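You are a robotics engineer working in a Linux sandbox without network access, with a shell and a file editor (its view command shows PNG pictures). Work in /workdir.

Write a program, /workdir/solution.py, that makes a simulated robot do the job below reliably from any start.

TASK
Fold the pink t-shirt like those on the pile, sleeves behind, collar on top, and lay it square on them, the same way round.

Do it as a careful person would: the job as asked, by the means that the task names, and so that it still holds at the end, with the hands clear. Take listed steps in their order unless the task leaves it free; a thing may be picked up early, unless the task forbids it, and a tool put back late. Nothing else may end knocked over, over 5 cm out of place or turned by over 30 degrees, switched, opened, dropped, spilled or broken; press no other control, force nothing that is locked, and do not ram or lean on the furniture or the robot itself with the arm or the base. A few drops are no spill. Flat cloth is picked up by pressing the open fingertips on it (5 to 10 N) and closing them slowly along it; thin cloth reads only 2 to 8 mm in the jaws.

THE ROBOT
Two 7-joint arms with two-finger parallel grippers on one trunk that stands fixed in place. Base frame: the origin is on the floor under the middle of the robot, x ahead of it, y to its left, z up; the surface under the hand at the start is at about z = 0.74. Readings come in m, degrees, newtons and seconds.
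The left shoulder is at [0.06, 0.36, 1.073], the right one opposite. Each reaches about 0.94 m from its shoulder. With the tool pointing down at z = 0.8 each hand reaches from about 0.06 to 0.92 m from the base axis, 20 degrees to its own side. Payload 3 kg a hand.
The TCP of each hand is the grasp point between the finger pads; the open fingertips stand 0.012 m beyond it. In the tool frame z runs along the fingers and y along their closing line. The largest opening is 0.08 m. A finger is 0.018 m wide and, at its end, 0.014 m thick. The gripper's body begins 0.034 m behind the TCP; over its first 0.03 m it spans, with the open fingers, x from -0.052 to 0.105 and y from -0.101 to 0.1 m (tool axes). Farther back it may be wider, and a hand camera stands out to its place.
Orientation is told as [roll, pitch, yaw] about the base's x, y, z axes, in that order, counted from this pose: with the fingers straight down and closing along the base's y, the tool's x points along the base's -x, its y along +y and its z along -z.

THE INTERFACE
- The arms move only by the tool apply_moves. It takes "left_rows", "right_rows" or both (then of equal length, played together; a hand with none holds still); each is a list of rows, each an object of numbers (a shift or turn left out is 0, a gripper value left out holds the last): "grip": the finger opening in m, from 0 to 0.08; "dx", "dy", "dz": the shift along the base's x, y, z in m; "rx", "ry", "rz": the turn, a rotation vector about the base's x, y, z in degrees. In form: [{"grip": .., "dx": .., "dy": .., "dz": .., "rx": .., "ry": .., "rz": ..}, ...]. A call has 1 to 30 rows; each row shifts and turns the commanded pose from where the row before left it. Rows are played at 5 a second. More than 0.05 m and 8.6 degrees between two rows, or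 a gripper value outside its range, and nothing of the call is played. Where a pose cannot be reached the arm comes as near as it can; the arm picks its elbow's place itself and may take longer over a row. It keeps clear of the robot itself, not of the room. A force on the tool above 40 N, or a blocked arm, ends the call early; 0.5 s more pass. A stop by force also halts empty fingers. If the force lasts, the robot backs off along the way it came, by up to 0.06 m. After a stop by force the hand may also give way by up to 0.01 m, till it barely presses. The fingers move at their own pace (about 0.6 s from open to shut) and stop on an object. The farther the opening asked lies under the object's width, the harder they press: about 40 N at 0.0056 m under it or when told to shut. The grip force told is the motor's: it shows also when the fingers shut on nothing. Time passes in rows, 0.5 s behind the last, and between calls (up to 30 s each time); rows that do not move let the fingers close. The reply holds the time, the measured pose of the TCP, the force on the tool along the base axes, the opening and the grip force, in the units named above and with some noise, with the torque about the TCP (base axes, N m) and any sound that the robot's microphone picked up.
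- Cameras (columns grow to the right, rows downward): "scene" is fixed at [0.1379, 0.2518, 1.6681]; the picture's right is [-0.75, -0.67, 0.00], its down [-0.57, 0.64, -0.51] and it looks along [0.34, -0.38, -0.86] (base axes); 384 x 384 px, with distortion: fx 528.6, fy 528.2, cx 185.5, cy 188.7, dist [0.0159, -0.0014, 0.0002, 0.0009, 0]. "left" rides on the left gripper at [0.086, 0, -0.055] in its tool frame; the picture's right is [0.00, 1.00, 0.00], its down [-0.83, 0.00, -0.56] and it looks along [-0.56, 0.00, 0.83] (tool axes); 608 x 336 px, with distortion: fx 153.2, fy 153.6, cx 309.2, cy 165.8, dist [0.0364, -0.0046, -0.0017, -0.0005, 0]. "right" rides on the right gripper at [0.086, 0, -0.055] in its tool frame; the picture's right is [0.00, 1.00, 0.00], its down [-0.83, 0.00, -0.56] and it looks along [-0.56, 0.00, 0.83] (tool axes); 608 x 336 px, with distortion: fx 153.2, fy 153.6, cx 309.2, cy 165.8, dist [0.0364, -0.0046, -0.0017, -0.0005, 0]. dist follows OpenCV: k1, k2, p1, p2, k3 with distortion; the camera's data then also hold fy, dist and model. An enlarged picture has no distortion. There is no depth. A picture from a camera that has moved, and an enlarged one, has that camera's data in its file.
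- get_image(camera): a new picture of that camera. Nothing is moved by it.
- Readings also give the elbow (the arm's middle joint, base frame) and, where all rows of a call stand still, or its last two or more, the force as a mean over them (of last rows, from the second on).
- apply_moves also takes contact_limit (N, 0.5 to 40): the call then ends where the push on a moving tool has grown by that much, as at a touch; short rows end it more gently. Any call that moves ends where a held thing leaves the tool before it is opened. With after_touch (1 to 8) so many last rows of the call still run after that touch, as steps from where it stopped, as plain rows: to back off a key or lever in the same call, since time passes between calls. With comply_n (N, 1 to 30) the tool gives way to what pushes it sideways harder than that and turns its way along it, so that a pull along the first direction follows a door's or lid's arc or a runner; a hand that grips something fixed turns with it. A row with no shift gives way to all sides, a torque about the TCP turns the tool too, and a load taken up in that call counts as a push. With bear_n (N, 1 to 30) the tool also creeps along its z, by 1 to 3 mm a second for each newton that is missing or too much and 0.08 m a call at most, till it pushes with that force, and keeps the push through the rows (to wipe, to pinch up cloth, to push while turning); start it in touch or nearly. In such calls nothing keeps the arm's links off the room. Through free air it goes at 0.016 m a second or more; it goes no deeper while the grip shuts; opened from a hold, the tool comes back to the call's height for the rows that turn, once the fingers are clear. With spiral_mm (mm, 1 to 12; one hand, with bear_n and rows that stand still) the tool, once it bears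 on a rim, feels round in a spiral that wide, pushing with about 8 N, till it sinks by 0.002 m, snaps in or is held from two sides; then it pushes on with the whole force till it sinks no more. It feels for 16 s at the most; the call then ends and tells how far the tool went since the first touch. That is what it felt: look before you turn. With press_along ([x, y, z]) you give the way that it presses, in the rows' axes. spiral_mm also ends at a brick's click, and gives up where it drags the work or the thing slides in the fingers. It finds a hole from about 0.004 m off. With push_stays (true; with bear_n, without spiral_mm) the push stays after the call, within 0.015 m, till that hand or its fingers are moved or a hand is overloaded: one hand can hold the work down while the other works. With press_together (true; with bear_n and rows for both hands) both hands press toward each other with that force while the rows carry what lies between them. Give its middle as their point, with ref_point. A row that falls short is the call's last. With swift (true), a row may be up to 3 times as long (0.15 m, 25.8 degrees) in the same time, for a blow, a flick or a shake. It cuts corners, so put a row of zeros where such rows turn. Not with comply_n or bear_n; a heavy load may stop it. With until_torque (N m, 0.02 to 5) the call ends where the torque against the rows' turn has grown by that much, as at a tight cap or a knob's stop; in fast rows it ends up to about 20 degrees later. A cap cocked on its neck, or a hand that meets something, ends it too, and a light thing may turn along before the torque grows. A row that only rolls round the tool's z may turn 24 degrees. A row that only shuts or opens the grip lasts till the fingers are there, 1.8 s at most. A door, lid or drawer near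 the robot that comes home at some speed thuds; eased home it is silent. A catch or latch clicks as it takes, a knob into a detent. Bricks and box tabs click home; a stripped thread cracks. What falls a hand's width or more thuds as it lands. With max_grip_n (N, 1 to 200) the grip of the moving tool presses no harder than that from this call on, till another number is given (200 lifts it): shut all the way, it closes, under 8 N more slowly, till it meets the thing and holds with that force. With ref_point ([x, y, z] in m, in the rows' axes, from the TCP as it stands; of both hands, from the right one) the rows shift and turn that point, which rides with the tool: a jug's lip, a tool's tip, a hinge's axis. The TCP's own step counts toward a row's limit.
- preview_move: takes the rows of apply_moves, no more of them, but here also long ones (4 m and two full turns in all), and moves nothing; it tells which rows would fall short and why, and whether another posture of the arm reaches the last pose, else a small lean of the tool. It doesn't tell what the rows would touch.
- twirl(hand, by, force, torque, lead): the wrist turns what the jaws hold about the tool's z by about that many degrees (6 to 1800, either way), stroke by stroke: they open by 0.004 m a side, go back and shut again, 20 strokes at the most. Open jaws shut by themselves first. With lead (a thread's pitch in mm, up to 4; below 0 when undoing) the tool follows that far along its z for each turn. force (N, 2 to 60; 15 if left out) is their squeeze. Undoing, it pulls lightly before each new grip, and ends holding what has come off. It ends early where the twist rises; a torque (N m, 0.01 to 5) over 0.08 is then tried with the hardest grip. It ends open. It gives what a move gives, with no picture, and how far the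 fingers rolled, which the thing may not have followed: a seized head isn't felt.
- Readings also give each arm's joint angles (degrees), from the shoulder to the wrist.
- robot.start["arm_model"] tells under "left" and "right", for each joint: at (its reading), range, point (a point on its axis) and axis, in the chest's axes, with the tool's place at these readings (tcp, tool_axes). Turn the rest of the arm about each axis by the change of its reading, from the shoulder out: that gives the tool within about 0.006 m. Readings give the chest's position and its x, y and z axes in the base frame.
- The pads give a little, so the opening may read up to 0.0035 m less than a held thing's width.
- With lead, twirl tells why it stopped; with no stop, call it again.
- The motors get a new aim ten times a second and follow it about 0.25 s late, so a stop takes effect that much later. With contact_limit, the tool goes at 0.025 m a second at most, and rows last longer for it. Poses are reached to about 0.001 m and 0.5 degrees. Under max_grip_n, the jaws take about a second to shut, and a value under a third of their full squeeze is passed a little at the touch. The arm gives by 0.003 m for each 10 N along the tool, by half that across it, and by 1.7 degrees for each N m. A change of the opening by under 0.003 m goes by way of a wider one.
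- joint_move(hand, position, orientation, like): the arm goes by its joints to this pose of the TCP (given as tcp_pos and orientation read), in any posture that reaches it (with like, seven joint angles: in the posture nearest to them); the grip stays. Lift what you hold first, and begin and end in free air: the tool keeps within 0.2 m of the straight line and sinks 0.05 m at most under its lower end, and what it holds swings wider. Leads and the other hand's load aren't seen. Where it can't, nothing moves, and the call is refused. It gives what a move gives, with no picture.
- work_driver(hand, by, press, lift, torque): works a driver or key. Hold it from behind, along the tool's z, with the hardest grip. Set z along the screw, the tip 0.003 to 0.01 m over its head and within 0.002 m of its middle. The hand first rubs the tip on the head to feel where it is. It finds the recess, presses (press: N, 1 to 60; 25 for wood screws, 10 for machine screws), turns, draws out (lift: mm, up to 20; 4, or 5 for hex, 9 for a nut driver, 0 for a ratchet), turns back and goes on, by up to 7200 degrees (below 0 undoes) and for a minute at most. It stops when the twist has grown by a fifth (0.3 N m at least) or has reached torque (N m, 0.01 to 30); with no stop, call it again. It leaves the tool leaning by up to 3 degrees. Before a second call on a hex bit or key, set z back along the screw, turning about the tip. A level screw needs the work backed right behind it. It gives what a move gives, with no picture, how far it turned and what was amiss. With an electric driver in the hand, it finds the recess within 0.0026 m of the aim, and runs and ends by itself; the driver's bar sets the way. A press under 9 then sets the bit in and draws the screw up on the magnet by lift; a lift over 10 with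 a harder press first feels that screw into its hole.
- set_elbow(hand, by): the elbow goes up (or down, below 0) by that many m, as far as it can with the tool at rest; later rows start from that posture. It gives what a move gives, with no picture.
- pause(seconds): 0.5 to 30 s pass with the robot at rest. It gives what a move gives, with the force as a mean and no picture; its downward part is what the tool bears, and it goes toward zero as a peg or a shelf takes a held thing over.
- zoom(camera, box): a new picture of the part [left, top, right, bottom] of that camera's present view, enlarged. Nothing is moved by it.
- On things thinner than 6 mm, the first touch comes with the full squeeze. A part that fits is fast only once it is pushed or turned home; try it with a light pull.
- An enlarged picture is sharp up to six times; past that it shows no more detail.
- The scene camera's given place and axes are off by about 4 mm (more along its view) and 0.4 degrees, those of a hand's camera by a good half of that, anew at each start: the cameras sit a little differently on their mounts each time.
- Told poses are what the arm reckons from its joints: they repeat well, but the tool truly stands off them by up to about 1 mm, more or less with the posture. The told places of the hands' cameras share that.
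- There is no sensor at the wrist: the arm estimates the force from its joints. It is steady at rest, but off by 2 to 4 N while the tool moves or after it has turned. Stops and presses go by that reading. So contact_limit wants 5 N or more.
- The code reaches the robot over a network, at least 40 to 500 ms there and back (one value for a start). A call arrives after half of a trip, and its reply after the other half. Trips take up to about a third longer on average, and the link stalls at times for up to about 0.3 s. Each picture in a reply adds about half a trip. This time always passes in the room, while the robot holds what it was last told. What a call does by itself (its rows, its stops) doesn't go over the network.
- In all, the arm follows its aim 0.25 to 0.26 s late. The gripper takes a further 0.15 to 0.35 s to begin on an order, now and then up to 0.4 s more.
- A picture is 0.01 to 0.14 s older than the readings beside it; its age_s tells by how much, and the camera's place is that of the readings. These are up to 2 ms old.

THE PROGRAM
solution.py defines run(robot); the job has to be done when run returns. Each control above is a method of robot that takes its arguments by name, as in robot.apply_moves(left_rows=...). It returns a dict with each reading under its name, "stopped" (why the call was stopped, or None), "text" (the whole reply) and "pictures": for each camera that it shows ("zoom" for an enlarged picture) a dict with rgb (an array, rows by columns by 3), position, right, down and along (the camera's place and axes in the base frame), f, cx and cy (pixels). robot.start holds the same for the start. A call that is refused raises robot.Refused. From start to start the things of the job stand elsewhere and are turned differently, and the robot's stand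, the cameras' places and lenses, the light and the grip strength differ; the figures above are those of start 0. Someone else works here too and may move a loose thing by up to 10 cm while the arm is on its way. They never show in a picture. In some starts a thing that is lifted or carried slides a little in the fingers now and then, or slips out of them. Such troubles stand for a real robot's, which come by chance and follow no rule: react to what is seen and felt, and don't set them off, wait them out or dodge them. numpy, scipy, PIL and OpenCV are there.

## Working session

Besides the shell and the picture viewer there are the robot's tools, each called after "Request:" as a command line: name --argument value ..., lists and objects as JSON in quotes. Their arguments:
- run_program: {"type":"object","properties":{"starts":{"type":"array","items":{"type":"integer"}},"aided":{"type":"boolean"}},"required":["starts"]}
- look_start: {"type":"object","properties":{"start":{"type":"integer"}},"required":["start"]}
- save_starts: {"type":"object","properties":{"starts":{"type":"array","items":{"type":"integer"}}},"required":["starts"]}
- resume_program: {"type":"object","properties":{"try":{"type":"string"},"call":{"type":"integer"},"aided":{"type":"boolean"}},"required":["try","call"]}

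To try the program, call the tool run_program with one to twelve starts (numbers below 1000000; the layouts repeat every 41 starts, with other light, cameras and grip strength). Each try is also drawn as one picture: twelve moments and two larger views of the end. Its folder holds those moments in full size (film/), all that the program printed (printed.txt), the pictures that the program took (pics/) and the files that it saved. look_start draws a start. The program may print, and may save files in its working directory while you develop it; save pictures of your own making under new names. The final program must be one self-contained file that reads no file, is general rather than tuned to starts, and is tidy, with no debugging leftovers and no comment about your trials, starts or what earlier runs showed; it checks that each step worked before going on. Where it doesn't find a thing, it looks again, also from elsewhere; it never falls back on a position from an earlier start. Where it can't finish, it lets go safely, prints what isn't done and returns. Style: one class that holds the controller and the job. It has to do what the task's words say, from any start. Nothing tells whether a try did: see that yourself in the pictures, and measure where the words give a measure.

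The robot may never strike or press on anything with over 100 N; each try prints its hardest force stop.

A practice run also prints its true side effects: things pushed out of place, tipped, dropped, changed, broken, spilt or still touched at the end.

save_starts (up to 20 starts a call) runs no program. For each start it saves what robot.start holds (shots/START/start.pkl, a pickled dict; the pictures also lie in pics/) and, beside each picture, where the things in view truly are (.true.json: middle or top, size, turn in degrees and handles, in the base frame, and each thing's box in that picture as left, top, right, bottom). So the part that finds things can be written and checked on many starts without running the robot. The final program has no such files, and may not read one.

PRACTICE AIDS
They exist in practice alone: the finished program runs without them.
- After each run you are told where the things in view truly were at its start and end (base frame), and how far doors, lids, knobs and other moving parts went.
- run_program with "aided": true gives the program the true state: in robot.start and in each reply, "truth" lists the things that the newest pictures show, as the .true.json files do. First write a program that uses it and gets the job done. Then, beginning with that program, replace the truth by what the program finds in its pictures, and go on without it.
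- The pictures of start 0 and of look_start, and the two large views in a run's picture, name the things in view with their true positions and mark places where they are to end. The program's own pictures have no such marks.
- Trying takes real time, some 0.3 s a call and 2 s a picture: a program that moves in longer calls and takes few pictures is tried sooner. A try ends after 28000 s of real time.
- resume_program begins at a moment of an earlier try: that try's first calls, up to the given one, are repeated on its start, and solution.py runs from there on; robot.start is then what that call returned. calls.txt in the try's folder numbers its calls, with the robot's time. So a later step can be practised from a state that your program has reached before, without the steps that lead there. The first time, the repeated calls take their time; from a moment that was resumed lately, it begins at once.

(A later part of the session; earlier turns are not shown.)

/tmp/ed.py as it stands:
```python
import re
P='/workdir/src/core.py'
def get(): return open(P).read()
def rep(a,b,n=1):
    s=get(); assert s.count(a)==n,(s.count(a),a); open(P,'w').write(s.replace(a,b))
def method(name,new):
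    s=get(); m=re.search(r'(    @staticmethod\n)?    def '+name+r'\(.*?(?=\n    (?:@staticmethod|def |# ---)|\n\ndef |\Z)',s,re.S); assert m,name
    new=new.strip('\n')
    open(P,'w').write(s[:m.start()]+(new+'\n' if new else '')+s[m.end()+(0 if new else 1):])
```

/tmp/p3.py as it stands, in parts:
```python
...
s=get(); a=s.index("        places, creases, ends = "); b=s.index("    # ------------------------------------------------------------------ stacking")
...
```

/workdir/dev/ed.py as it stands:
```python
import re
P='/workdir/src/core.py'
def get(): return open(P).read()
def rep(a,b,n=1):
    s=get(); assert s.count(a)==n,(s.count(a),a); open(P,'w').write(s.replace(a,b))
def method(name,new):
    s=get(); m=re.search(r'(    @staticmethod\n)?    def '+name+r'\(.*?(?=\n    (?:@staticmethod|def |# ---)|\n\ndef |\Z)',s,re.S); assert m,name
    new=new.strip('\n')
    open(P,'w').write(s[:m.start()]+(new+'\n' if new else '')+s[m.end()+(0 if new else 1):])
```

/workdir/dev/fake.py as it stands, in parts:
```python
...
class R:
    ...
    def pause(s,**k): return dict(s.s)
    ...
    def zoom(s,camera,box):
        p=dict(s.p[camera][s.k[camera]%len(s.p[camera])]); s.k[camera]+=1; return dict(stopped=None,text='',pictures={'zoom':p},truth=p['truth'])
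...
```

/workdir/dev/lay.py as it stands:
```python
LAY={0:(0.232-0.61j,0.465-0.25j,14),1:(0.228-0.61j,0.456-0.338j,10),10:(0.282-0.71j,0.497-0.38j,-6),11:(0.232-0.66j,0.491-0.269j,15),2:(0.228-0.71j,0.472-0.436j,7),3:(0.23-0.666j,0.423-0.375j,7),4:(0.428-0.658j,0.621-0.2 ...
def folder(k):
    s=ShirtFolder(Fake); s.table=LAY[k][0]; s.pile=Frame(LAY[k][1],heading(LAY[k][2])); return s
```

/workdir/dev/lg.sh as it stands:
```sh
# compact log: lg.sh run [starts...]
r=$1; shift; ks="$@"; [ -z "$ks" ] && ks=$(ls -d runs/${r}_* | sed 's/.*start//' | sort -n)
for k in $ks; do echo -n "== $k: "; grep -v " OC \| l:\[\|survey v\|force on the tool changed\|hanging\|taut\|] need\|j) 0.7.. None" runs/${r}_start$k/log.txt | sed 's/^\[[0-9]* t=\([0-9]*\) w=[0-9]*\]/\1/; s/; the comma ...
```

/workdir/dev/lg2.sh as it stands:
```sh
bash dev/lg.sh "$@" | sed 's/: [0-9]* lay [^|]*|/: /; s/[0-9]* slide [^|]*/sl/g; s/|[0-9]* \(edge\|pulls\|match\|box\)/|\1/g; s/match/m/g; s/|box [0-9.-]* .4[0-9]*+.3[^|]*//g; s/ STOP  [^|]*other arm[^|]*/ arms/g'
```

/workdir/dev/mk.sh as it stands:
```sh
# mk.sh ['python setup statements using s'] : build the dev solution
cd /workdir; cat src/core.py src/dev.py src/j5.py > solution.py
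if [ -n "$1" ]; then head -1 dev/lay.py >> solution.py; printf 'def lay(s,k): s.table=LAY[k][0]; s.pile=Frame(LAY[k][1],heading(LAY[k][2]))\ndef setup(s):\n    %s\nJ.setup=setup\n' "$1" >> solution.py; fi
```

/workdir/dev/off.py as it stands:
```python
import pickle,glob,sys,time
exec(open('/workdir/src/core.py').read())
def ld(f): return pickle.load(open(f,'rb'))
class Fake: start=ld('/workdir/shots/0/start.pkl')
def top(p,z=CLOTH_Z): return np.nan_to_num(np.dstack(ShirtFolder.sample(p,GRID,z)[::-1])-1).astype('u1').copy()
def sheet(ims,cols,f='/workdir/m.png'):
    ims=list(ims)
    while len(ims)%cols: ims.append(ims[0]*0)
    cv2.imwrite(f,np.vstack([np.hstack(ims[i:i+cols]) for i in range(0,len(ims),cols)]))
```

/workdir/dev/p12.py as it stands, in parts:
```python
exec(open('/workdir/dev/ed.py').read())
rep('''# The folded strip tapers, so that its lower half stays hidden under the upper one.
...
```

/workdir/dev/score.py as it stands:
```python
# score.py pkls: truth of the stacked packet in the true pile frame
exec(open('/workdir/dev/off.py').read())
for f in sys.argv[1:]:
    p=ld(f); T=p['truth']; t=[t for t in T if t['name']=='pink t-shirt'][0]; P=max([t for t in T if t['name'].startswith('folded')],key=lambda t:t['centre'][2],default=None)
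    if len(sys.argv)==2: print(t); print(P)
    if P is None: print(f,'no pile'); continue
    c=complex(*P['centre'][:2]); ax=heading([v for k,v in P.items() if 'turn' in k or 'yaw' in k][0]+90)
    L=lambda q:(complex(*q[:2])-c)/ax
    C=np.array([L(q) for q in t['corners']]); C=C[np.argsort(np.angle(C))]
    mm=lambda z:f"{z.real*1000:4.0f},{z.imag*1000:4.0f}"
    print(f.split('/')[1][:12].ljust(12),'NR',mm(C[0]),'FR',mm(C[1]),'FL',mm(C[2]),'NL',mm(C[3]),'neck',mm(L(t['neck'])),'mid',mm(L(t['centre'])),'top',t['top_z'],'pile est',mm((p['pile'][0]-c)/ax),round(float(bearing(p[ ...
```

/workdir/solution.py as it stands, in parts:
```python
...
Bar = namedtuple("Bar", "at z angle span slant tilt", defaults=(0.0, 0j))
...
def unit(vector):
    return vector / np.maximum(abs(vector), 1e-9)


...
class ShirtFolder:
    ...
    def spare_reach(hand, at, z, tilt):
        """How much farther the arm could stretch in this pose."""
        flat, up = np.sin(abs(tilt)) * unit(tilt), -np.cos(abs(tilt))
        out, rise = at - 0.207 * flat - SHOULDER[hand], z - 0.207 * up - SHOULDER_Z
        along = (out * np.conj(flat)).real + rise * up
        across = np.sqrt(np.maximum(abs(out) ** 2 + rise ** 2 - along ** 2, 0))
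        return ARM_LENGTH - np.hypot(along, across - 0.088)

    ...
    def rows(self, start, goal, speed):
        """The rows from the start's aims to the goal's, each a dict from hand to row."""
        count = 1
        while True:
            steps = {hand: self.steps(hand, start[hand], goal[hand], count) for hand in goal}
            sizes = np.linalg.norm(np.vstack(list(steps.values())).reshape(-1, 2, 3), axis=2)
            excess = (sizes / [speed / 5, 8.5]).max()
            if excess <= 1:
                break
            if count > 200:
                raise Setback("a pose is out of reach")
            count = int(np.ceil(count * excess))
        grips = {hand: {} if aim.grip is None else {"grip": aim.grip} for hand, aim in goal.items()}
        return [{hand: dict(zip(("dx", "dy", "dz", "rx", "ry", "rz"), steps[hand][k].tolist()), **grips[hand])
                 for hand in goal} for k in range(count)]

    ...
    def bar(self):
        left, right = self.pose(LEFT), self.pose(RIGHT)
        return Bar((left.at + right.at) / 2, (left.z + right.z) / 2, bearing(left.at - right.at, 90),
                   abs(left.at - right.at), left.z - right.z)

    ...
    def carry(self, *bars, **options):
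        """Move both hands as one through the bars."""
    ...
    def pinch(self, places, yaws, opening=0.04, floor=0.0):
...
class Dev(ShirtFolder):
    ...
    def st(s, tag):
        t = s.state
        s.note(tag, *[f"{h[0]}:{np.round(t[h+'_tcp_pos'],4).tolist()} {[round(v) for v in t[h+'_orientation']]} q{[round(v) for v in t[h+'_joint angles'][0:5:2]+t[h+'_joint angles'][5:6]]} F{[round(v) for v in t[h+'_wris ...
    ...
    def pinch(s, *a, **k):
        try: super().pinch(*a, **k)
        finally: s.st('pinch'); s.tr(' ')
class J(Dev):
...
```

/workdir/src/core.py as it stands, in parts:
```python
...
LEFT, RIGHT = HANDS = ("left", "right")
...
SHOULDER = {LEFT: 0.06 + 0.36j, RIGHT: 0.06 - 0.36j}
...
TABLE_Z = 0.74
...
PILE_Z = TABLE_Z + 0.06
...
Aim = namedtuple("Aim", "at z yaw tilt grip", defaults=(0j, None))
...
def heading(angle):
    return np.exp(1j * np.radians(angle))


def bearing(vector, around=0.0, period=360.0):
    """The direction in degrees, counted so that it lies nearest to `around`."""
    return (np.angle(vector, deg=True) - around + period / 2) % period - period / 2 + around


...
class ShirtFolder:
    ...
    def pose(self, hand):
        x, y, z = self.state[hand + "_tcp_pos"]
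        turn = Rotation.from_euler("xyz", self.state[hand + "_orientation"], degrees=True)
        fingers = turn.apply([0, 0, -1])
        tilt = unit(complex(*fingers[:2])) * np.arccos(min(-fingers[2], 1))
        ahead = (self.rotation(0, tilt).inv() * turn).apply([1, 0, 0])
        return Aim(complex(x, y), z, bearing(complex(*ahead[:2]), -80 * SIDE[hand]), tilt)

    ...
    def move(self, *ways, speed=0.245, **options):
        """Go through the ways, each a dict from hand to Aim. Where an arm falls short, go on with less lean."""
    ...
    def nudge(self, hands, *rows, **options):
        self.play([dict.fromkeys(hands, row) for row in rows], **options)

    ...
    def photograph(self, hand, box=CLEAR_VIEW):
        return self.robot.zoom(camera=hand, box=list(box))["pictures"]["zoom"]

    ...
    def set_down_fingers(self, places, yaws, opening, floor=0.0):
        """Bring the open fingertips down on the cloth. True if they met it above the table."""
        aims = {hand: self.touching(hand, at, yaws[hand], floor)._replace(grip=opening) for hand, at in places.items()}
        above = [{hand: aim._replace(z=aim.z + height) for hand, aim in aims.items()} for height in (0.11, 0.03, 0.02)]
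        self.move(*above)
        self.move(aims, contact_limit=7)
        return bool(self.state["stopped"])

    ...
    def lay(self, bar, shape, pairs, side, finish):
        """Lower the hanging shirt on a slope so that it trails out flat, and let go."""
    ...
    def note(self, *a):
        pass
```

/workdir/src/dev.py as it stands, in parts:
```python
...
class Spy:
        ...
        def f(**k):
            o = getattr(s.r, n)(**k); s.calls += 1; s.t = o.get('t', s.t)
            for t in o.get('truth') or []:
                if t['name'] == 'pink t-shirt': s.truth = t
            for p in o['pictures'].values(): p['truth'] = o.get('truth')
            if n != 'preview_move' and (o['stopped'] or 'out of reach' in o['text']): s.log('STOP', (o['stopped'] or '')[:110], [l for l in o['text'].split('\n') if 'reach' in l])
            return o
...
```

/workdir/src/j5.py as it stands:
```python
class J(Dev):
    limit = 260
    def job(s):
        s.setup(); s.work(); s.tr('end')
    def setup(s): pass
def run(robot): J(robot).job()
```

```bash
cd /workdir; cat > dev/lg3.sh <<'EOF'
bash dev/lg2.sh "$@" | sed 's/|pulls [^|]*//g; s/|[0-9]* skew [^|]*//g; s/SETBACK the/!/g; s/! shirt did not lie square on the pile/REDO/g; s/ shirt did not fall open/closed/g; s/ fingers hold no cloth/empty/g; s/1, -1/2/g; s/|edge .00[0-6] .\(0[89]\|1[01]\)[0-9]*//g; s/|edge .00[0-6] .1|/|/g; s/\(|box -\?[0-9]*\)\.[0-9]*/\1/g; s/ -1 \.4[0-9]*|/ O|/g; s/\(|m [^|]* -\?[0-9]*\)\.[05]/\1/g'
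EOF
bash dev/lg3.sh 032 20 21 23 24 | cut -c1-1500
```

```text
== 20: 65 lay .38+.19j 65 1 .49|m .926 2 .009 45|m .911 -1, .011 42|127 lay .38+.19j 65 1 .49|m .928 2 .007 52 True|159 lay .38+.19j 65 1 .49|m .929 2 .004 52|182 faults [-.011-.024j  .051-.046j]|197 lay .38+.19j 65 1 .49|m .895 2 .012 49 True|261 lay .86+.03j 85 O|310 lay .86+.03j 85 O|358 lay .85+.03j 85 O|361 STOP row 6 left hand: blocked|416 lay .85+.03j 90 O|448 lay .38+.19j 65 1 .49|483 lay .38+.19j 65 1 .49|540 lay .85+.03j 85 O|555 slide1 -.025-.02j -.026 .01 goal 0j 30.0 .025|584 lay .38+.15j 70 1 .49|m .886 2 .011 -96|616 lay .38+.15j 70 1 .49|m .93 2 .01 -93|649 lay .38+.15j 70 1 .49|m .937 2 .009 -93|m .928 1, .008 -91|box -91 .467+.196j .912|sl|box -150 .468+.194j .918|751 arms|762 arms|763 arms|764 arms|764 SETBACK a pose was out of reach|box 24 .461+.192j .916|810 lay .85+.03j 85 O|838 lay .38+.19j 65 1 .49|m .948 2 .011 49 True|sl|m .934 2 .014 63 True|895 lay .38+.19j 65 1 .49|
== 21: 64 lay .4+.21j 80 1 .53|m .946 2 .006 63|m .941 -1, .007 61|sl|m .949 -1, .007 61|box 61 .476+.2j .947|sl|box -179 .477+.201j .942|box  .247+.209j .866 .011+0j|245 stack .026 -.007+.01j 1.542 [-.014  .004  .026  .003]|256 REDO|288 !closed|342 lay .86+.09j 85 O|396 lay .86+.07j 90 O|sl|446 lay .41+.17j 75 1 .51|481 lay .41+.17j 75 1 .51|m .811 2 .009 -88 True|518 lay .41+.17j 75 1 .51|m .82 2 .008 -85 True|556 lay .41+.17j 75 1 .51|m .828 2 .008 -88 True|614 lay .85+.11j 85 O|643 lay .41+.17j 75 1 .51|m .95 2 .01 -87|677 lay .41+.17j 75 1 .51|m .925 2 .008 -90|695 faults [.052-.011j .018+.012j]|711 lay .41+.17j 75 1 .51|m .926 2 .01 -90|746 lay .41+.17j 75 1 .51|m .931 2 .009 -90|764 faults [.049-.005j .025+.014j]|804 lay .85+.11j 85 O|837 lay .41+.17j 75 1 .51|m .926 2 .005 -87 True|sl|m .926 2 .004 -109 True|890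 lay .41+.17j 75 1 .51|
== 23: 58 lay .46+.15j 90 1 .43|m .94 2 .007 72|m .925 -1, .006 70|sl|m .92 -1, .007 84|box 86 .483+.209j .903|sl|box 160 .482+.211j .897|box -20 .251+.231j .86 .019-.008j|202 stack .018 .01+.001j 5.453 [ .006 -.003  .011  .015]|213 REDO|243 !closed|289 lay .85+.11j 85 O|338 lay .86+.09j 85 O|361 lay .46+.09j 90 1 .45|m .943 2 .011 -76|391 lay .46+.09j 90 1 .45|m .904 2 .014 -76|417 lay .46+.09j 90 1 .45|m .905 2 .015 -76|451 lay .46+.09j 90 1 .45|m .914 2 .014 -76|499 lay .85+.09j 85 O|502 STOP row 9 left hand: blocked|549 lay .85+.11j 85 O|552 STOP row 7 left hand: blocked|576 !empty|617 lay .85+.09j 85 O|621 STOP row 7 left hand: blocked forearm on something outside|671 lay .86+.09j 85 O|sl|733 lay .85+.09j 85 O|777 lay .85+.09j 85 O|821 lay .85+.09j 85 O|866 lay .85+.09j 85 O|909 lay .85+.09j 85 O|
== 24: 62 lay .39+.27j 80 1 .43|m .936 2 .006 64|m .928 -1, .006 63|sl|m .941 -1, .005 63|box 63 .484+.201j .928|sl|box 175 .487+.201j .924|box -6 .244+.205j .908 .011-.002j|222 stack .019 .001-.004j -.581 [ .01  -.007 -.008  .019]|231 REDO|245 STOP  ['left hand : row 2 row 2: joint 4 at its end 1 is at the shoulder; short by .01 m and 3.0 degrees']|246 STOP  ['left hand : row 1 row 1: joint 4 at its end 1 is at the shoulder; short by .022 m and 6.0 degrees']|248 STOP  ['left hand : row 1 row 1: joint 4 at its end 1 is at the shoulder; short by .022 m and 7.0 degrees']|248 SETBACK a pose was out of reach|249 STOP  ['left hand : row 1 row 1: the arm is stretched; short by .005 m and .0 degrees']|252 STOP  ['left hand : row 1 row 1: the arm is stretched; short by .039 m and .0 degrees']|298 lay .81+.11j 75 O|351 lay .82+.13j 80 O|403 lay .8+.11j 75 O|433 lay .39+.27j 80 1 .43|sl|486 lay .39+.27j 80 1 .43|m .813 1, .013 154|541 lay .79+.13j 75 O|589 lay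 .82+.13j 80 O|640 lay .82+.13j 80 O|692 lay .82+.13j 80 O|698 !empty|710 STOP  ['right hand : row 2 row 2: the arm is stretched; short by .032 m and .0 degrees']|748 lay .8+.11j 75 O|760 slide1 -.025-.02j -.01 .01 goal 0j 22.5 .025|788 lay .39+.27j 80 1 .43|840 lay .82+.13j 80 O|886 lay .82+.13j 80 O|936 lay .87+.17j 90 O|
```

```bash
cd /workdir && bash dev/lg3.sh 032 22 25 26 28 212 213 214 | sed "s/ STOP  \[[^|]*/ reach/g; s/ lay [^|]* O|/ O|/g; s/ lay [^|]*/ L/g" | cut -c1-1100; python dev/e23.py runs/032_*
```

```text
== 22: 60 L|m .94 2 .006 75|m .953 -1, .01 73|sl|m .945 -1, .01 81|126 L|m .906 2 .009 76 True|sl|170 L|m .898 2 .012 79|sl|m .894 2 .005 79|sl|m .912 2 .005 84|221 faults [.01 +.012j .049+.012j]|234 L|m .925 2 .005 73|m .92 -1, .005 72|sl|m .901 -1, .005 81|box 78 .483+.19j .954|sl|box 160 .489+.192j .941|box -20 .253+.195j .887 .013+0j|386 stack .021 .001+.016j 1.432 [ .002 -.009  .021 -.006]|396 REDO|448 O|475 L|m .937 2 .005 72 True|sl|m .903 2 .004 75 True|522 L|m .94 2 .003 76|m .907 -1, .003 75|sl|m .902 -1, .004 82|box 81 .487+.203j .919|sl|box 156 .489+.201j .924|box -22 .247+.201j .885 .012+.008j|668 stack .015 .005+.019j 2.464 [ .006 -.01   .013 -.005]|
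== 25: 65 L|m .946 2 .006 72|m .946 -1, .005 70|sl|m .939 -1, .006 87|box 86 .475+.2j .941|sl|box 160 .484+.196j .947|box -18 .243+.201j .918 .013-.001j|208 stack .017 -.001+.014j 3.9 [ .    -.005  .017  .001]|215 REDO|246 !closed|275 !closed|301 !closed|345 O|349 STOP row 10 left hand: blocked forearm on something outside|397 O|445 O|486 O|510 L|m .934 2 .005 76 True|sl|m .884 2 .006 78 True|559 L|m .921 2 .006 75|m .932 -1, .006 75|sl|m .934 -1, .007 82|box 80 .485+.201j .939|sl|box 163 .492+.203j .932|box -18 .247+.209j .897 .006-.002j|708 stack .021 .013j 2.444 [-.002 -.008  .021  .   ]|
== 26: 57 L|m .944 2 .007 69|m .948 -1, .005 69|sl|m .948 -1, .005 67|box 69 .474+.204j .942|sl|box 166 .482+.203j .943|169 STOP row 2 left hand: blocked arm near the other arm|box -12 .457+.204j .938|212 O|259 O|303 O|349 O|393 O|436 O|477 O|504 L|537 L|m .855 2 .006 -88|564 L|m .855 2 .004 -87|597 L|m .87 2 .004 -90|648 O|660 slide1 .025+.02j .025 .01 goal .025+.02j .0 .025|691 L|m .954 2 .008 -90 True|sl|m .931 2 .011 -141 True|740 L|m .915 2 .01 -91|776 L|m .925 2 .004 -91|m .918 1, .004 -90|sl|m .928 1, .003 -88|box -88 .474+.203j .922|sl|box -148 .472+.204j .922|box 31 .256+.206j .908 .005-.004j|sl|
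== 28: 61 L|m .927 2 .008 73|m .932 -1, .007 70|sl|m .934 -1, .008 85|box 85 .489+.199j .932|sl|box 160 .495+.199j .932|box -23 .243+.204j .885 .016-0j|201 stack .046 -.031+.041j 16.056 [-.016  .037  .03  -.003]|209 REDO|259 O|310 O|352 O|sl|394 L|m .892 2 .007  True|sl|m .901 2 .007  True|sl|m .898 2 .006 -1 True|443 slide1 .05+0j -.029 .01 goal .05+0j 30.0 .025|m .9 2 .006 1 True|456 slide1 -.025-.02j -.032 .01 goal 0j 30.0 .025|m .902 2 .006 -4 True|469 ! shirt does notsl|m .906 2 .006 -4 True|476 ! shirt does notsl|m .901 2 .006 -4 True|482 ! shirt does notsl|520 O|570 O|620 O|669 O|717 O|747 L|m .807 2 .005 -73 True|782 L|m .835 2 .006 -76 True|819 L|m .844 2 .006 -75 True|846 L|m .845 2 .006 -75 True|902 O|
== 212: 59 L|m .941 2 .005 54|m .945 -1, .005 52|sl|m .953 -1, .005 60|box 60 .481+.199j .94|sl|box 165 .482+.199j .942|box -16 .246+.202j .925 .014+.002j|213 stack .015 .005+.001j -3.907 [ .011 -.004  .001  .015]|224 REDO|270 O|295 L|m .93 2 .005 -102 True|326 L|m .921 2 .012 -103|357 L|m .908 2 .008 -105 True|408 O|434 L|m .874 1, .013 54 True|466 L|m .851 1, .014 52 True|493 L|m .88 2 .013 -102|530 L|m .893 2 .013 -103|583 O|610 L|m .843 -1, .012 79 True|640 L|m .874 2 .012 -103|674 L|m .914 2 .009 -103|701 L|m .897 2 .013 -102|755 O|782 L|m .943 2 .002 -94|m .925 1, .004 -94|sl|m .933 1, .003 -93|box -93 .477+.201j .916|sl|box -166 .479+.194j .914|sl|box -166 .478+.194j .917|891 slide1 -.025-.02j -.207 .01 goal -.012-.02j -22.5 .005|
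== 213: 55 L|m .943 2 .005 73|m .954 -1, .005 73|sl|m .959 -1, .006 88|box 88 .478+.199j .946|sl|box 162 .483+.193j .944|box -19 .25+.2j .934 .017+0j|199 stack .017 .01+.02j 5.563 [ .003  .001  .01  -.001]|209 REDO|262 O|286 L|m .928 2 .004 76 True|sl|m .883 2 .004 79 True|334 L|m .946 2 .004 75|m .952 -1, .004 73|sl|m .955 -1, .003 81|box 81 .476+.198j .944|sl|box 163 .481+.194j .949|box -19 .249+.204j .882 .021-.008j|488 stack .018 .011+.008j 6.467 [.006 .002 .018 .001]|498 REDO|548 O|594 O|640 O|681 O|731 O|776 O|824 O|865 O|911 O|
== 214: 91 O|144 O|176 STOP row 16 left hand: the held thing left the tool|222 O|258 L|m .917 2 .006 37 True|sl|m .868 2 .012 66 True|313 L|m .857 2 .009 70|352 L|m .867 2 .013 72|383 L|m .884 2 .01 67|439 O|486 O|533 O|589 O|639 O|689 O|737 O|770 L|m .908 2 .007 -79|786 faults [ .028-.082j -.028-.03j ]|799 L|m .923 2 .007 -108|m .902 1, .01 -108|sl|m .912 1, .01 -109|871 L|m .915 2 .01 -108 True|sl|
032_212  0.42-0.25 -15 L   9 -10 R -17 -10 len 246 fl 14   2 | near  -93 -115 y  -1 neck 124  -8 far y -14 w 226 mid   6  -4
032_24   0.42-0.23  -3 L   7 -11 R -13  -4 len 244 fl 11  -2 | near -100 -108 y  -1 neck 120   2 far y -15 w 215 mid   3  -3
032_27   0.44-0.35   9 L   1 -13 R  -2   8 len 232 fl 12  -7 | near -105 -110 y   6 neck 129   7 far y  -1 w 216 mid   5   3
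032_25   0.64-0.42   1 L   9 -15 R   8  -1 len 243 fl 13  -1 | near -116 -110 y   2 neck 112  21 far y  24 w 207 mid  -6  12
032_25   0.64-0.42   1 L   9 -14 R   9  -2 len 247 fl  6  -2 | near -105 -109 y   2 neck 113  32 far y  31 w 201 mid  -4  14
032_23   0.64-0.36  23 L   1 -12 R  10  -0 len 251 fl 19  -8 | near -117 -108 y -10 neck 118   6 far y  -6 w 239 mid  -2  -9
032_21   0.64-0.36 -22 L  20 -10 R   8   2 len 247 fl 11   0 | near -114 -119 y  -2 neck 100   7 far y  23 w 216 mid -17  10
032_213  0.72-0.42  26 L   8 -50 R  13 -11 len 249 fl 21  -8 | near -117 -110 y   4 neck 122  27 far y  23 w 219 mid  -7  14
032_213  0.72-0.42  26 L   8 -50 R  13 -11 len 250 fl 17   0 | near -115 -113 y   1 neck 121  28 far y  29 w 200 mid  -9  15
032_22   0.73-0.35  12 L  10 -19 R  14  -5 len 247 fl 12   8 | near -110 -108 y  -2 neck 125  17 far y  18 w 187 mid  -3  14
032_22   0.73-0.35  12 L  11 -21 R  14  -4 len 253 fl 13   0 | near -109 -103 y  -3 neck 122  10 far y  21 w 207 mid  -4  15
032_28   0.76-0.41 -20 L  46 -23 R  13   3 len 243 fl 16  -0 | near -156 -112 y  -3 neck  -0  58 far y  42 w 178 mid -60  34
```

```bash
cd /workdir && python dev/big.py 7 0.34 0.0015 $(for f in runs/032*/*check_stack*pkl; do echo $f@0.815; done)
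```

```text
(no output)
```

View /workdir/m.png

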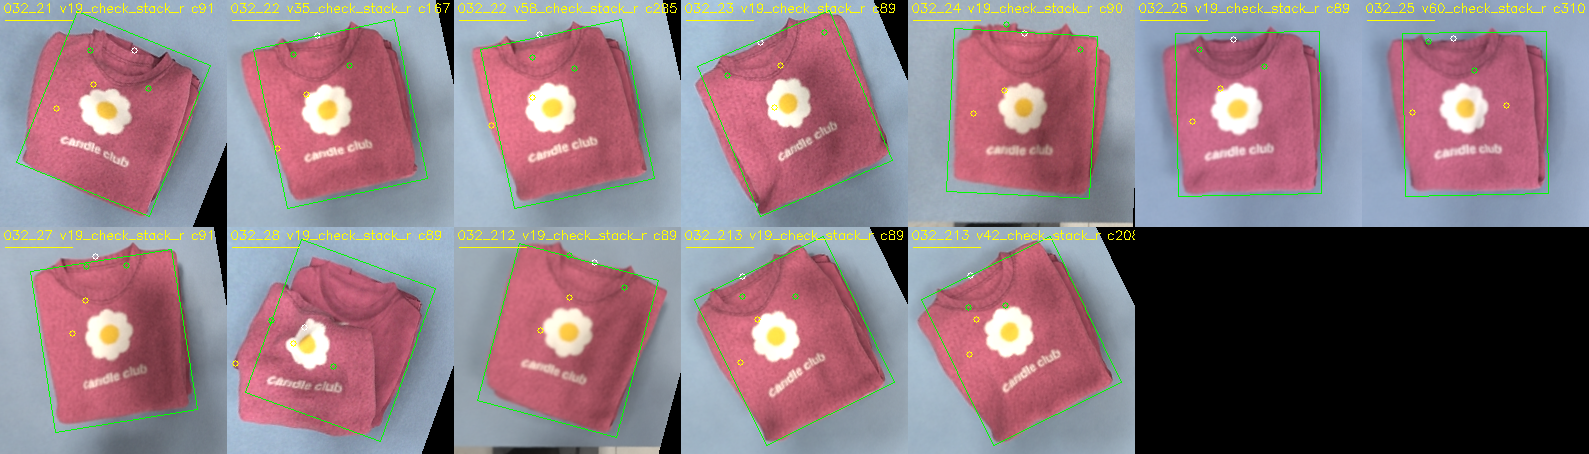

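```bash
cd /workdir && cat > dev/mklay.py <<'EOF'
exec(open('/workdir/dev/off.py').read())
L={}
for d in sorted(glob.glob('runs/0[23]*')):
    k=int(d.split('start')[1])%41; f=glob.glob(d+'/v04*l.pkl')
    if f and int(d[5:8])>=28:
        p=ld(f[0]); L[k]=(complex(np.round(p['table'],3)),complex(np.round(p['pile'][0],3)),round(float(bearing(p['pile'][1]))))
L=dict(sorted(L.items())); rest=open('dev/lay.py').read().split('\n',1)[1]; open('dev/lay.py','w').write(f'LAY={L}\n'+rest)
R=[]
for k,(t,c,a) in L.items():
    ax=heading(a); D=lambda q:abs(c+q*ax-SHOULDER[LEFT]); R.append((D(.117+.09j),f"{k}: tab {t.real:.2f}{t.imag:+.2f} pile {c.real:.2f}{c.imag:+.2f} {a} FL {D(.117+.09j):.2f} NL {D(-.1+.09j):.2f}"))
for r in sorted(R): print(r[1])
EOF
python dev/mklay.py; sed -n 76,92p runs/032_start28/calls.txt | cut -c1-100; grep "pinch\|stack\|box" runs/032_start28/log.txt | sed -n 8,16p | cut -c1-60
```

```text
24: tab 0.23-0.61 pile 0.42-0.23 -4 FL 0.70 NL 0.56
0: tab 0.23-0.60 pile 0.47-0.25 13 FL 0.71 NL 0.62
9: tab 0.33-0.55 pile 0.56-0.20 14 FL 0.74 NL 0.62
11: tab 0.23-0.66 pile 0.49-0.28 15 FL 0.74 NL 0.66
7: tab 0.23-0.56 pile 0.41-0.25 -15 FL 0.74 NL 0.57
19: tab 0.23-0.61 pile 0.41-0.33 -4 FL 0.77 NL 0.65
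27: tab 0.23-0.66 pile 0.44-0.35 10 FL 0.77 NL 0.69
1: tab 0.23-0.61 pile 0.46-0.34 9 FL 0.78 NL 0.69
5: tab 0.33-0.61 pile 0.56-0.30 22 FL 0.78 NL 0.72
3: tab 0.23-0.66 pile 0.42-0.38 7 FL 0.79 NL 0.71
14: tab 0.23-0.66 pile 0.49-0.35 11 FL 0.80 NL 0.72
20: tab 0.28-0.71 pile 0.47-0.41 21 FL 0.81 NL 0.78
4: tab 0.43-0.66 pile 0.62-0.27 21 FL 0.81 NL 0.73
15: tab 0.38-0.61 pile 0.59-0.20 -7 FL 0.82 NL 0.64
13: tab 0.28-0.61 pile 0.49-0.29 -15 FL 0.82 NL 0.65
17: tab 0.38-0.60 pile 0.65-0.26 9 FL 0.86 NL 0.73
2: tab 0.23-0.71 pile 0.47-0.44 7 FL 0.87 NL 0.78
10: tab 0.28-0.71 pile 0.49-0.38 -6 FL 0.87 NL 0.73
6: tab 0.43-0.66 pile 0.70-0.28 28 FL 0.87 NL 0.80
23: tab 0.43-0.65 pile 0.64-0.36 22 FL 0.88 NL 0.81
18: tab 0.28-0.71 pile 0.47-0.46 5 FL 0.89 NL 0.80
26: tab 0.33-0.61 pile 0.60-0.24 -29 FL 0.90 NL 0.69
12: tab 0.28-0.71 pile 0.54-0.41 -1 FL 0.91 NL 0.78
16: tab 0.43-0.66 pile 0.63-0.38 5 FL 0.94 NL 0.81
22: tab 0.43-0.66 pile 0.73-0.35 12 FL 0.97 NL 0.85
25: tab 0.43-0.66 pile 0.64-0.42 1 FL 0.97 NL 0.84
8: tab 0.43-0.66 pile 0.72-0.42 25 FL 0.97 NL 0.91
21: tab 0.33-0.65 pile 0.65-0.36 -21 FL 1.00 NL 0.80
28: tab 0.43-0.66 pile 0.76-0.41 -19 FL 1.10 NL 0.91
76 173.1 s apply_moves
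77 173.3 s zoom
78 173.6 s zoom
79 178.0 s apply_moves
80 179.6 s apply_moves
81 182.3 s apply_moves
82 185.7 s apply_moves
83 188.8 s apply_moves
84 188.9 s zoom
85 193.5 s apply_moves
86 194.8 s apply_moves
87 196.8 s apply_moves
88 201.3 s apply_moves
89 201.5 s zoom
90 204.1 s apply_moves
91 205.8 s apply_moves
92 208.9 s apply_moves
[60 t=129 w=970] box (0.565+0.148j) 85.883 (0.489+0.199j) 0.
[68 t=149 w=1071] box (0.7+0.025j) 160.098 (0.495+0.199j) 0.
[71 t=159 w=1134] pinch l:[0.5322,0.164,0.7577] [0,-4,-110] 
[78 t=173 w=1271] box (0.711+0.018j) -23.239 (0.243+0.204j) 
[81 t=182 w=1337] pinch l:[0.65,0.1448,0.7601] [0,-1,-113] q
[89 t=201 w=1558] stack 0.046 (-0.031+0.041j) 16.056 [-0.016
[92 t=209 w=1666] pinch l:[0.57,0.1702,1.2711] [0,4,0] q[43,
[103 t=233 w=1855] pinch l:[0.6472,0.1304,0.7644] [0,0,-160]
[109 t=250 w=1997] pinch l:[0.5992,0.3695,0.9803] [0,0,-90] 
```

```bash
cd /workdir && cp src/core.py src/core_032.py && cat > src/x1.py <<'EOF'
def look(s):
    s.move({RIGHT: Aim(s.pile.at, 1.18, bearing(1j * s.pile.axis, 90), grip=0.08)}); p = s.photograph(RIGHT); os.rename(f'v{s.n:02d}_look_r.pkl', f'v{s.n:02d}_check_stack_r.pkl')
    s.note('pile', [(t['centre'], [v for k, v in t.items() if 'turn' in k]) for t in p['truth'] if t['name'].startswith('fold')][:1])
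import os
def rub(s, at, shift, turn, n):
    P = s.pile; yaw = bearing(1j * P.axis, 90)
    s.set_down_fingers({RIGHT: P.at + at * P.axis}, {RIGHT: yaw}, 0.08, PILE_Z - TABLE_Z + 0.006); s.st('down')
    s.nudge([RIGHT], {}, {}, {}, bear_n=n); s.st('bear'); a = s.pose(RIGHT)
    s.move({RIGHT: a._replace(at=a.at + shift * P.axis, yaw=a.yaw + turn)}, speed=0.04, bear_n=n); s.st('moved')
    s.nudge([RIGHT], {'dz': 0.03}); look(s)
def job(s):
    lay(s, 25); look(s)
    rub(s, 0.04 - 0.04j, -0.02j, -5, 3)
    rub(s, -0.05, -0.04, 0, 3)
    rub(s, 0.05, 0.045, 0, 2)
J.job = job
EOF
bash dev/mk.sh 'pass'; cat src/x1.py >> solution.py
```

```text
(no output)
```

Request:
resume_program --try "032_start25" --call 88 --aided true

```text
start 25: the program ran to its end; ended at 238 s after 23 calls; force stops 0; side effects: none; picture: runs/033_start25/film.png
truly, at the start (base frame, m): pink t-shirt middle [0.626, 0.021, 0.765], its own corners (two of the hem, then the upper outer ends) [[0.547, -0.011, 0.742], [0.637, -0.01, 0.754], [0.569, 0.106, 0.741], [0.639, -0.052, 0.741]], the middle of its top edge [0.656, 0.127, 0.743], 19% lying open; folded pink t-shirt middle [0.639, -0.418, 0.792], turned -90.0 degrees; folded pink t-shirt middle [0.644, -0.424, 0.771], turned -89.0 degrees; folded pink t-shirt middle [0.647, -0.42, 0.75], turned -92.0 degrees
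truly, at the end (base frame, m): pink t-shirt middle [0.618, -0.412, 0.816], its own corners (two of the hem, then the upper outer ends) [[0.726, -0.346, 0.806], [0.701, -0.455, 0.814], [0.657, -0.388, 0.826], [0.611, -0.335, 0.823]], the middle of its top edge [0.738, -0.406, 0.806], 27% lying open; folded pink t-shirt middle [0.639, -0.418, 0.792], turned -90.0 degrees; folded pink t-shirt middle [0.644, -0.424, 0.771], turned -89.0 degrees; folded pink t-shirt middle [0.647, -0.42, 0.75], turned -92.0 degrees
```

```bash
cd /workdir; sed 's/ l:.* r:/ /' runs/033_start25/log.txt | cut -c1-130; python dev/score.py runs/033*/*check_stack*pkl;  python dev/big.py 4 0.36 0.001 $(for f in runs/033*/*check_stack*pkl; do echo $f@0.815; done)
```

```text
[2 t=209 w=3] pile [([0.639, -0.418, 0.792], [])]
[4 t=213 w=18] STOP stopped in row 1 (right hand): the force on the tool changed by as much as was asked; the commanded pose now l
[4 t=213 w=18] down [0.6761,-0.4563,0.8245] [0,0,91] q[-32,24,-23,39] F[-2,2,3] o=0.0797
[5 t=214 w=27] bear [0.6761,-0.4562,0.8247] [0,0,91] q[-32,24,-23,39] F[-1,2,3] o=0.0797
[6 t=215 w=37] moved [0.6762,-0.4756,0.8245] [0,0,86] q[-33,23,-21,39] F[-1,4,4] o=0.0794
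[9 t=218 w=46] pile [([0.639, -0.418, 0.792], [])]
[11 t=222 w=62] STOP stopped in row 1 (right hand): the force on the tool changed by as much as was asked; the commanded pose now 
[11 t=222 w=62] down [0.5858,-0.4184,0.8229] [-1,0,91] q[-32,24,-21,28] F[-2,0,2] o=0.0794
[12 t=223 w=69] bear [0.5858,-0.4186,0.8225] [0,0,91] q[-32,24,-21,28] F[-1,0,3] o=0.0794
[13 t=225 w=83] moved [0.5472,-0.419,0.8217] [-1,0,91] q[-34,25,-20,24] F[3,-1,3] o=0.08
[16 t=228 w=91] pile [([0.639, -0.418, 0.792], [])]
[18 t=232 w=102] STOP stopped in row 1 (right hand): the force on the tool changed by as much as was asked; the commanded pose now
[18 t=232 w=102] down [0.6854,-0.4167,0.8223] [0,0,91] q[-28,24,-23,40] F[-2,-1,3] o=0.0797
[19 t=233 w=108] bear [0.6853,-0.4167,0.8227] [0,0,91] q[-28,24,-23,39] F[-2,-1,3] o=0.0797
[20 t=235 w=119] moved [0.7299,-0.4154,0.8221] [0,0,91] q[-25,23,-23,44] F[-2,0,1] o=0.0797
[23 t=238 w=126] pile [([0.639, -0.418, 0.792], [])]
033_start25  NR -112, -98 FR  111, -78 FL   90, 129 NL -121,  97 neck  108,  23 mid  -10,  12 top 0.845 pile est   -4,   1 1.0
033_start25  NR -115, -99 FR  113, -94 FL   96, 117 NL -116,  96 neck  112,   9 mid   -9,   6 top 0.845 pile est   -4,   1 1.0
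033_start25  NR -126,-100 FR   96, -82 FL   74, 109 NL -129,  99 neck   89,  10 mid  -26,   6 top 0.844 pile est   -4,   1 1.0
033_start25  NR -126,-100 FR  100, -92 FL   84, 107 NL -126,  97 neck   99,  12 mid  -21,   6 top 0.845 pile est   -4,   1 1.0
```

View /workdir/m.png

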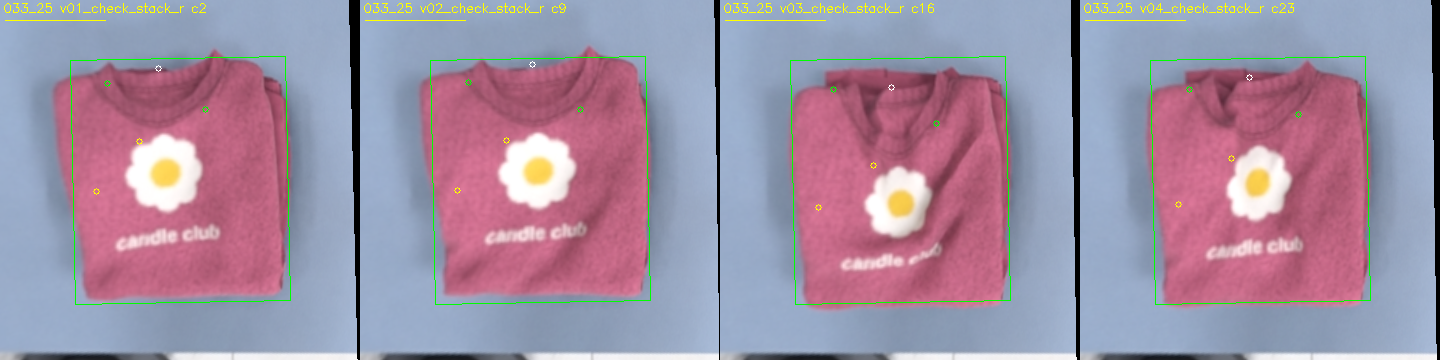

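```bash
cd /workdir && python - <<'EOF'
s=open('src/x1.py').read(); s=s[:s.index('def job')]
s+='''def tug(s, at, closing, shift, opening=0.045):
    P = s.pile; yaw = bearing(1j * closing * P.axis, 45, 180)
    s.pinch({RIGHT: P.at + at * P.axis}, {RIGHT: yaw}, opening, PILE_Z - TABLE_Z); a = s.pose(RIGHT)
    s.move({RIGHT: a._replace(z=a.z + 0.006)}, {RIGHT: a._replace(at=a.at + shift * P.axis, z=a.z + 0.006)}, speed=0.05); s.st('moved')
    s.nudge([RIGHT], {'grip': 0.03}); s.nudge([RIGHT], {'dz': 0.015}, {'dz': 0.03}); look(s)
'''
open('src/x1.py','w').write(s)
EOF
cat > src/x2.py <<'EOF'
def job(s):
    lay(s, 25)
    tug(s, 0.05 - 0.075j, 1j, -0.025j)
    tug(s, -0.1, 1, -0.04)
    tug(s, 0.06, 1, 0.05)
    rub(s, 0.04 + 0.04j, 0.02j, 0, 8)
J.job = job
EOF
bash dev/mk.sh 'pass'; cat src/x1.py src/x2.py >> solution.py; cat > dev/xr.sh <<'EOF'
sed 's/ l:.* r:/ /' runs/$1_*/log.txt | grep -v "STOP stopped in row . (right hand): the force\| OC " | cut -c1-130; python dev/score.py runs/$1*/*check_stack*pkl;  python dev/big.py 4 ${2:-0.36} ${3:-0.001} $(for f in runs/$1*/*check_stack*pkl; do echo $f@0.815; done)
EOF
```

```text
(no output)
```

Request:
resume_program --try "032_start25" --call 88 --aided true

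```text
start 25: the program ran to its end; ended at 256 s after 31 calls; force stops 0; side effects: none; picture: runs/034_start25/film.png
truly, at the start (base frame, m): pink t-shirt middle [0.626, 0.021, 0.765], its own corners (two of the hem, then the upper outer ends) [[0.547, -0.011, 0.742], [0.637, -0.01, 0.754], [0.569, 0.106, 0.741], [0.639, -0.052, 0.741]], the middle of its top edge [0.656, 0.127, 0.743], 19% lying open; folded pink t-shirt middle [0.639, -0.418, 0.792], turned -90.0 degrees; folded pink t-shirt middle [0.644, -0.424, 0.771], turned -89.0 degrees; folded pink t-shirt middle [0.647, -0.42, 0.75], turned -92.0 degrees
truly, at the end (base frame, m): pink t-shirt middle [0.613, -0.409, 0.815], its own corners (two of the hem, then the upper outer ends) [[0.703, -0.329, 0.804], [0.685, -0.444, 0.812], [0.652, -0.387, 0.807], [0.597, -0.323, 0.828]], the middle of its top edge [0.755, -0.432, 0.804], 31% lying open; folded pink t-shirt middle [0.638, -0.411, 0.792], turned -91.0 degrees; folded pink t-shirt middle [0.642, -0.418, 0.771], turned -90.0 degrees; folded pink t-shirt middle [0.646, -0.414, 0.75], turned -92.0 degrees
```

```bash
cd /workdir; bash dev/xr.sh 034
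```

```text
[3 t=215 w=34] pinch [0.6873,-0.4905,0.8226] [0,0,1] q[-28,18,-17,39] F[0,1,6] o=0.0051
[4 t=216 w=45] moved [0.6866,-0.516,0.8256] [0,0,1] q[-30,17,-16,40] F[0,1,0] o=0.0051
[8 t=221 w=62] pile [([0.639, -0.418, 0.792], [])]
[11 t=227 w=91] pinch [0.5367,-0.4186,0.8188] [0,0,91] q[-38,27,-22,23] F[2,2,6] o=0.0038
[12 t=229 w=104] moved [0.4955,-0.4193,0.8217] [0,0,91] q[-40,29,-20,21] F[1,2,-2] o=0.0035
[16 t=233 w=121] pile [([0.639, -0.418, 0.792], [])]
[19 t=239 w=166] pinch [0.6948,-0.4166,0.8189] [0,0,91] q[-30,26,-26,41] F[0,0,6] o=0.0026
[20 t=241 w=190] moved [0.7448,-0.4156,0.8223] [0,0,91] q[-26,26,-26,47] F[0,-1,0] o=0.0026
[24 t=246 w=211] pile [([0.639, -0.418, 0.792], [])]
[26 t=250 w=235] down [0.6748,-0.3768,0.8266] [1,0,91] q[-28,27,-25,40] F[0,0,4] o=0.08
[27 t=251 w=244] bear [0.6748,-0.3772,0.8253] [0,0,91] q[-28,27,-25,39] F[-1,-1,6] o=0.08
[28 t=252 w=258] moved [0.6746,-0.3585,0.825] [0,0,91] q[-26,27,-25,39] F[-2,-4,9] o=0.08
[31 t=256 w=277] pile [([0.638, -0.411, 0.792], [])]
034_start25  NR -112,-100 FR  110,-123 FL  100,  97 NL -104,  91 neck  115, -18 mid   -6,  -1 top 0.849 pile est   -4,   1 1.0
034_start25  NR -143, -98 FR   64,-119 FL   62,  96 NL -149,  89 neck   77, -19 mid  -47,  -1 top 0.848 pile est   -4,   1 1.0
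034_start25  NR -136, -95 FR   93,-123 FL   92,  87 NL -110,  96 neck  120, -22 mid  -24,  -3 top 0.856 pile est   -4,   1 1.0
034_start25  NR -138, -94 FR   95,-121 FL   86, 101 NL -114, 100 neck  117, -19 mid  -25,   2 top 0.851 pile est   -3,  -6 2.0
```

View /workdir/m.png

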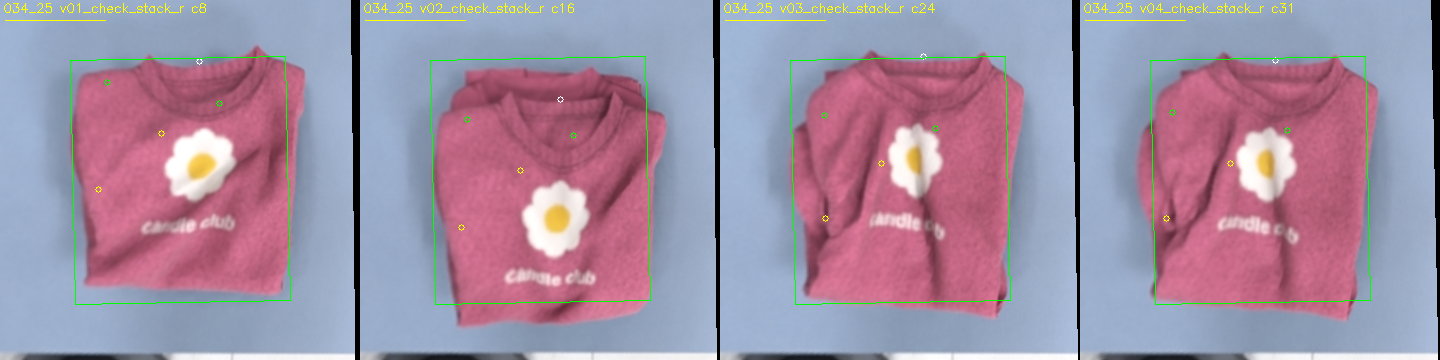

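```bash
cd /workdir && cat > /tmp/e.py <<'EOF'
exec(open('/workdir/dev/ed.py').read())
rep("(sizes / [speed / 5, 8.5])","(sizes / [speed / 5, 34 * max(speed, 0.25)])")
EOF
python /tmp/e.py; cat > src/x3.py <<'EOF'
def over(s, span, off, h, lean=0): return Bar(s.pile.at + off * s.pile.axis, PILE_Z + h, bearing(1j * s.pile.axis, 90), span, 0.0, np.radians(lean) * s.pile.axis)
def far(s, span, h):
    o = np.arange(0.16, -0.2, -0.002); l = s.pile.at + (o + 0.5j * span) * s.pile.axis
    return o[np.argmax(s.spare_reach(LEFT, l, PILE_Z + h, unit(l - SHOULDER[LEFT])) > 0)]
def where(s, tag):
    p = s.robot.zoom(camera='scene', box=BOX)['pictures']['zoom']; s.n += 1; cv2.imwrite(f's{s.n:02d}.png', p['rgb'][..., ::-1]); t = s.robot.truth
    L = lambda q: np.round((complex(*q[:2]) - s.pile.at) / s.pile.axis, 3)
    s.note(tag, 'neck', L(t['neck']), t['neck'][2], 'hem', *map(L, t['own_corners'][:2]), 'slv', *map(L, t['own_corners'][2:]), 'bar', np.round((s.bar().at - s.pile.at) / s.pile.axis, 3))
def toss(s, span, S, L=0.215, h3=0.13):
    f = far(s, span, L); s.carry(over(s, span, f - 0.05, L + 0.04), over(s, span, f - S, L + 0.04, 60), speed=0.15); s.robot.pause(seconds=1); t = s.robot.t
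    s.carry(over(s, span, f - S / 2, L + 0.04, 60), over(s, span, f, L + 0.02, 60), over(s, span, far(s, span, h3), h3, 50), over(s, span, far(s, span, 0.07), 0.07, 40), speed=0.74, swift=True)
    s.note('took', s.robot.t - t); where(s, f'toss {S}')
BOX = [100, 0, 260, 160]
def job(s):
    lay(s, 28); span = s.bar().span; s.twist = 0.0
    for S in (0.12, 0.2, 0.28): toss(s, span, S)
J.job = job
EOF
bash dev/mk.sh 'pass'; cat src/x1.py src/x3.py >> solution.py; python - <<'EOF'
import json,glob,numpy as np
f=sorted(glob.glob('runs/032_start28/pics/*scene*.json')); print(f[:2]); c=json.load(open(f[0])); print({k:c[k] for k in c if k in('position','f','cx','cy')})
r=np.array([.74,-.4,.85])-c['position']; d=r@c['along']; print(r@c['right']/d*c['f']+c['cx'], r@c['down']/d*c['f']+c['cy'])
EOF
```

```text
['runs/032_start28/pics/000_scene.json']
{'position': [0.4154, -0.2029, 1.6138], 'f': 528.6, 'cx': 185.5, 'cy': 188.7}
475.63994714818995 443.06951214839194
```

```bash
cd /workdir && sed -i "s/camera='scene'/camera='right'/; s/^BOX = .*/BOX = [0, 0, 608, 336]/" src/x3.py; bash dev/mk.sh 'pass'; cat src/x1.py src/x3.py >> solution.py
```

```text
(no output)
```

Request:
resume_program --try "032_start28" --call 82 --aided true

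```text
start 28: the program ran to its end; ended at 211 s after 12 calls; force stops 0; side effects: class tee is still touched; picture: runs/035_start28/film.png
truly, at the start (base frame, m): pink t-shirt middle [0.616, 0.011, 0.765], its own corners (two of the hem, then the upper outer ends) [[0.533, 0.034, 0.742], [0.605, -0.02, 0.754], [0.622, 0.113, 0.741], [0.581, -0.055, 0.741]], the middle of its top edge [0.704, 0.077, 0.743], 19% lying open; folded pink t-shirt middle [0.752, -0.408, 0.792], turned -110.0 degrees; folded pink t-shirt middle [0.752, -0.418, 0.771], turned -109.0 degrees; folded pink t-shirt middle [0.76, -0.412, 0.75], turned -112.0 degrees
truly, at the end (base frame, m): pink t-shirt middle [0.704, -0.394, 0.833], its own corners (two of the hem, then the upper outer ends) [[0.767, -0.341, 0.804], [0.65, -0.443, 0.804], [0.693, -0.409, 0.813], [0.758, -0.342, 0.815]], the middle of its top edge [0.727, -0.386, 0.804], 16% lying open; folded pink t-shirt middle [0.752, -0.408, 0.792], turned -110.0 degrees; folded pink t-shirt middle [0.752, -0.418, 0.771], turned -109.0 degrees; folded pink t-shirt middle [0.76, -0.412, 0.75], turned -112.0 degrees
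```

```bash
cd /workdir; cut -c1-220 runs/035*/log.txt; python -c "
import cv2,glob,numpy as np
cv2.imwrite('m.png',np.hstack([cv2.resize(cv2.imread(f),(520,290)) for f in sorted(glob.glob('runs/035*/s0*.png'))]))"
```

```text
[3 t=193 w=53] took 1.8
[4 t=193 w=55] toss 0.12 neck (0.003-0.017j) 0.807 hem (0.003+0.062j) (-0.031-0.059j) slv (-0.051+0.007j) (-0.082+0.092j) bar (-0.101-0j)
[7 t=201 w=110] took 1.9
[8 t=201 w=113] toss 0.2 neck (-0.057+0.005j) 0.804 hem (-0.075+0.079j) (-0.104-0.063j) slv (-0.104-0.016j) (-0.062+0.082j) bar (-0.102-0.001j)
[11 t=210 w=183] took 3.0
[12 t=210 w=186] toss 0.28 neck (-0.035+0.01j) 0.804 hem (-0.012+0.066j) (-0.089-0.069j) slv (-0.06-0.023j) (-0.02+0.062j) bar (-0.103-0.001j)
```

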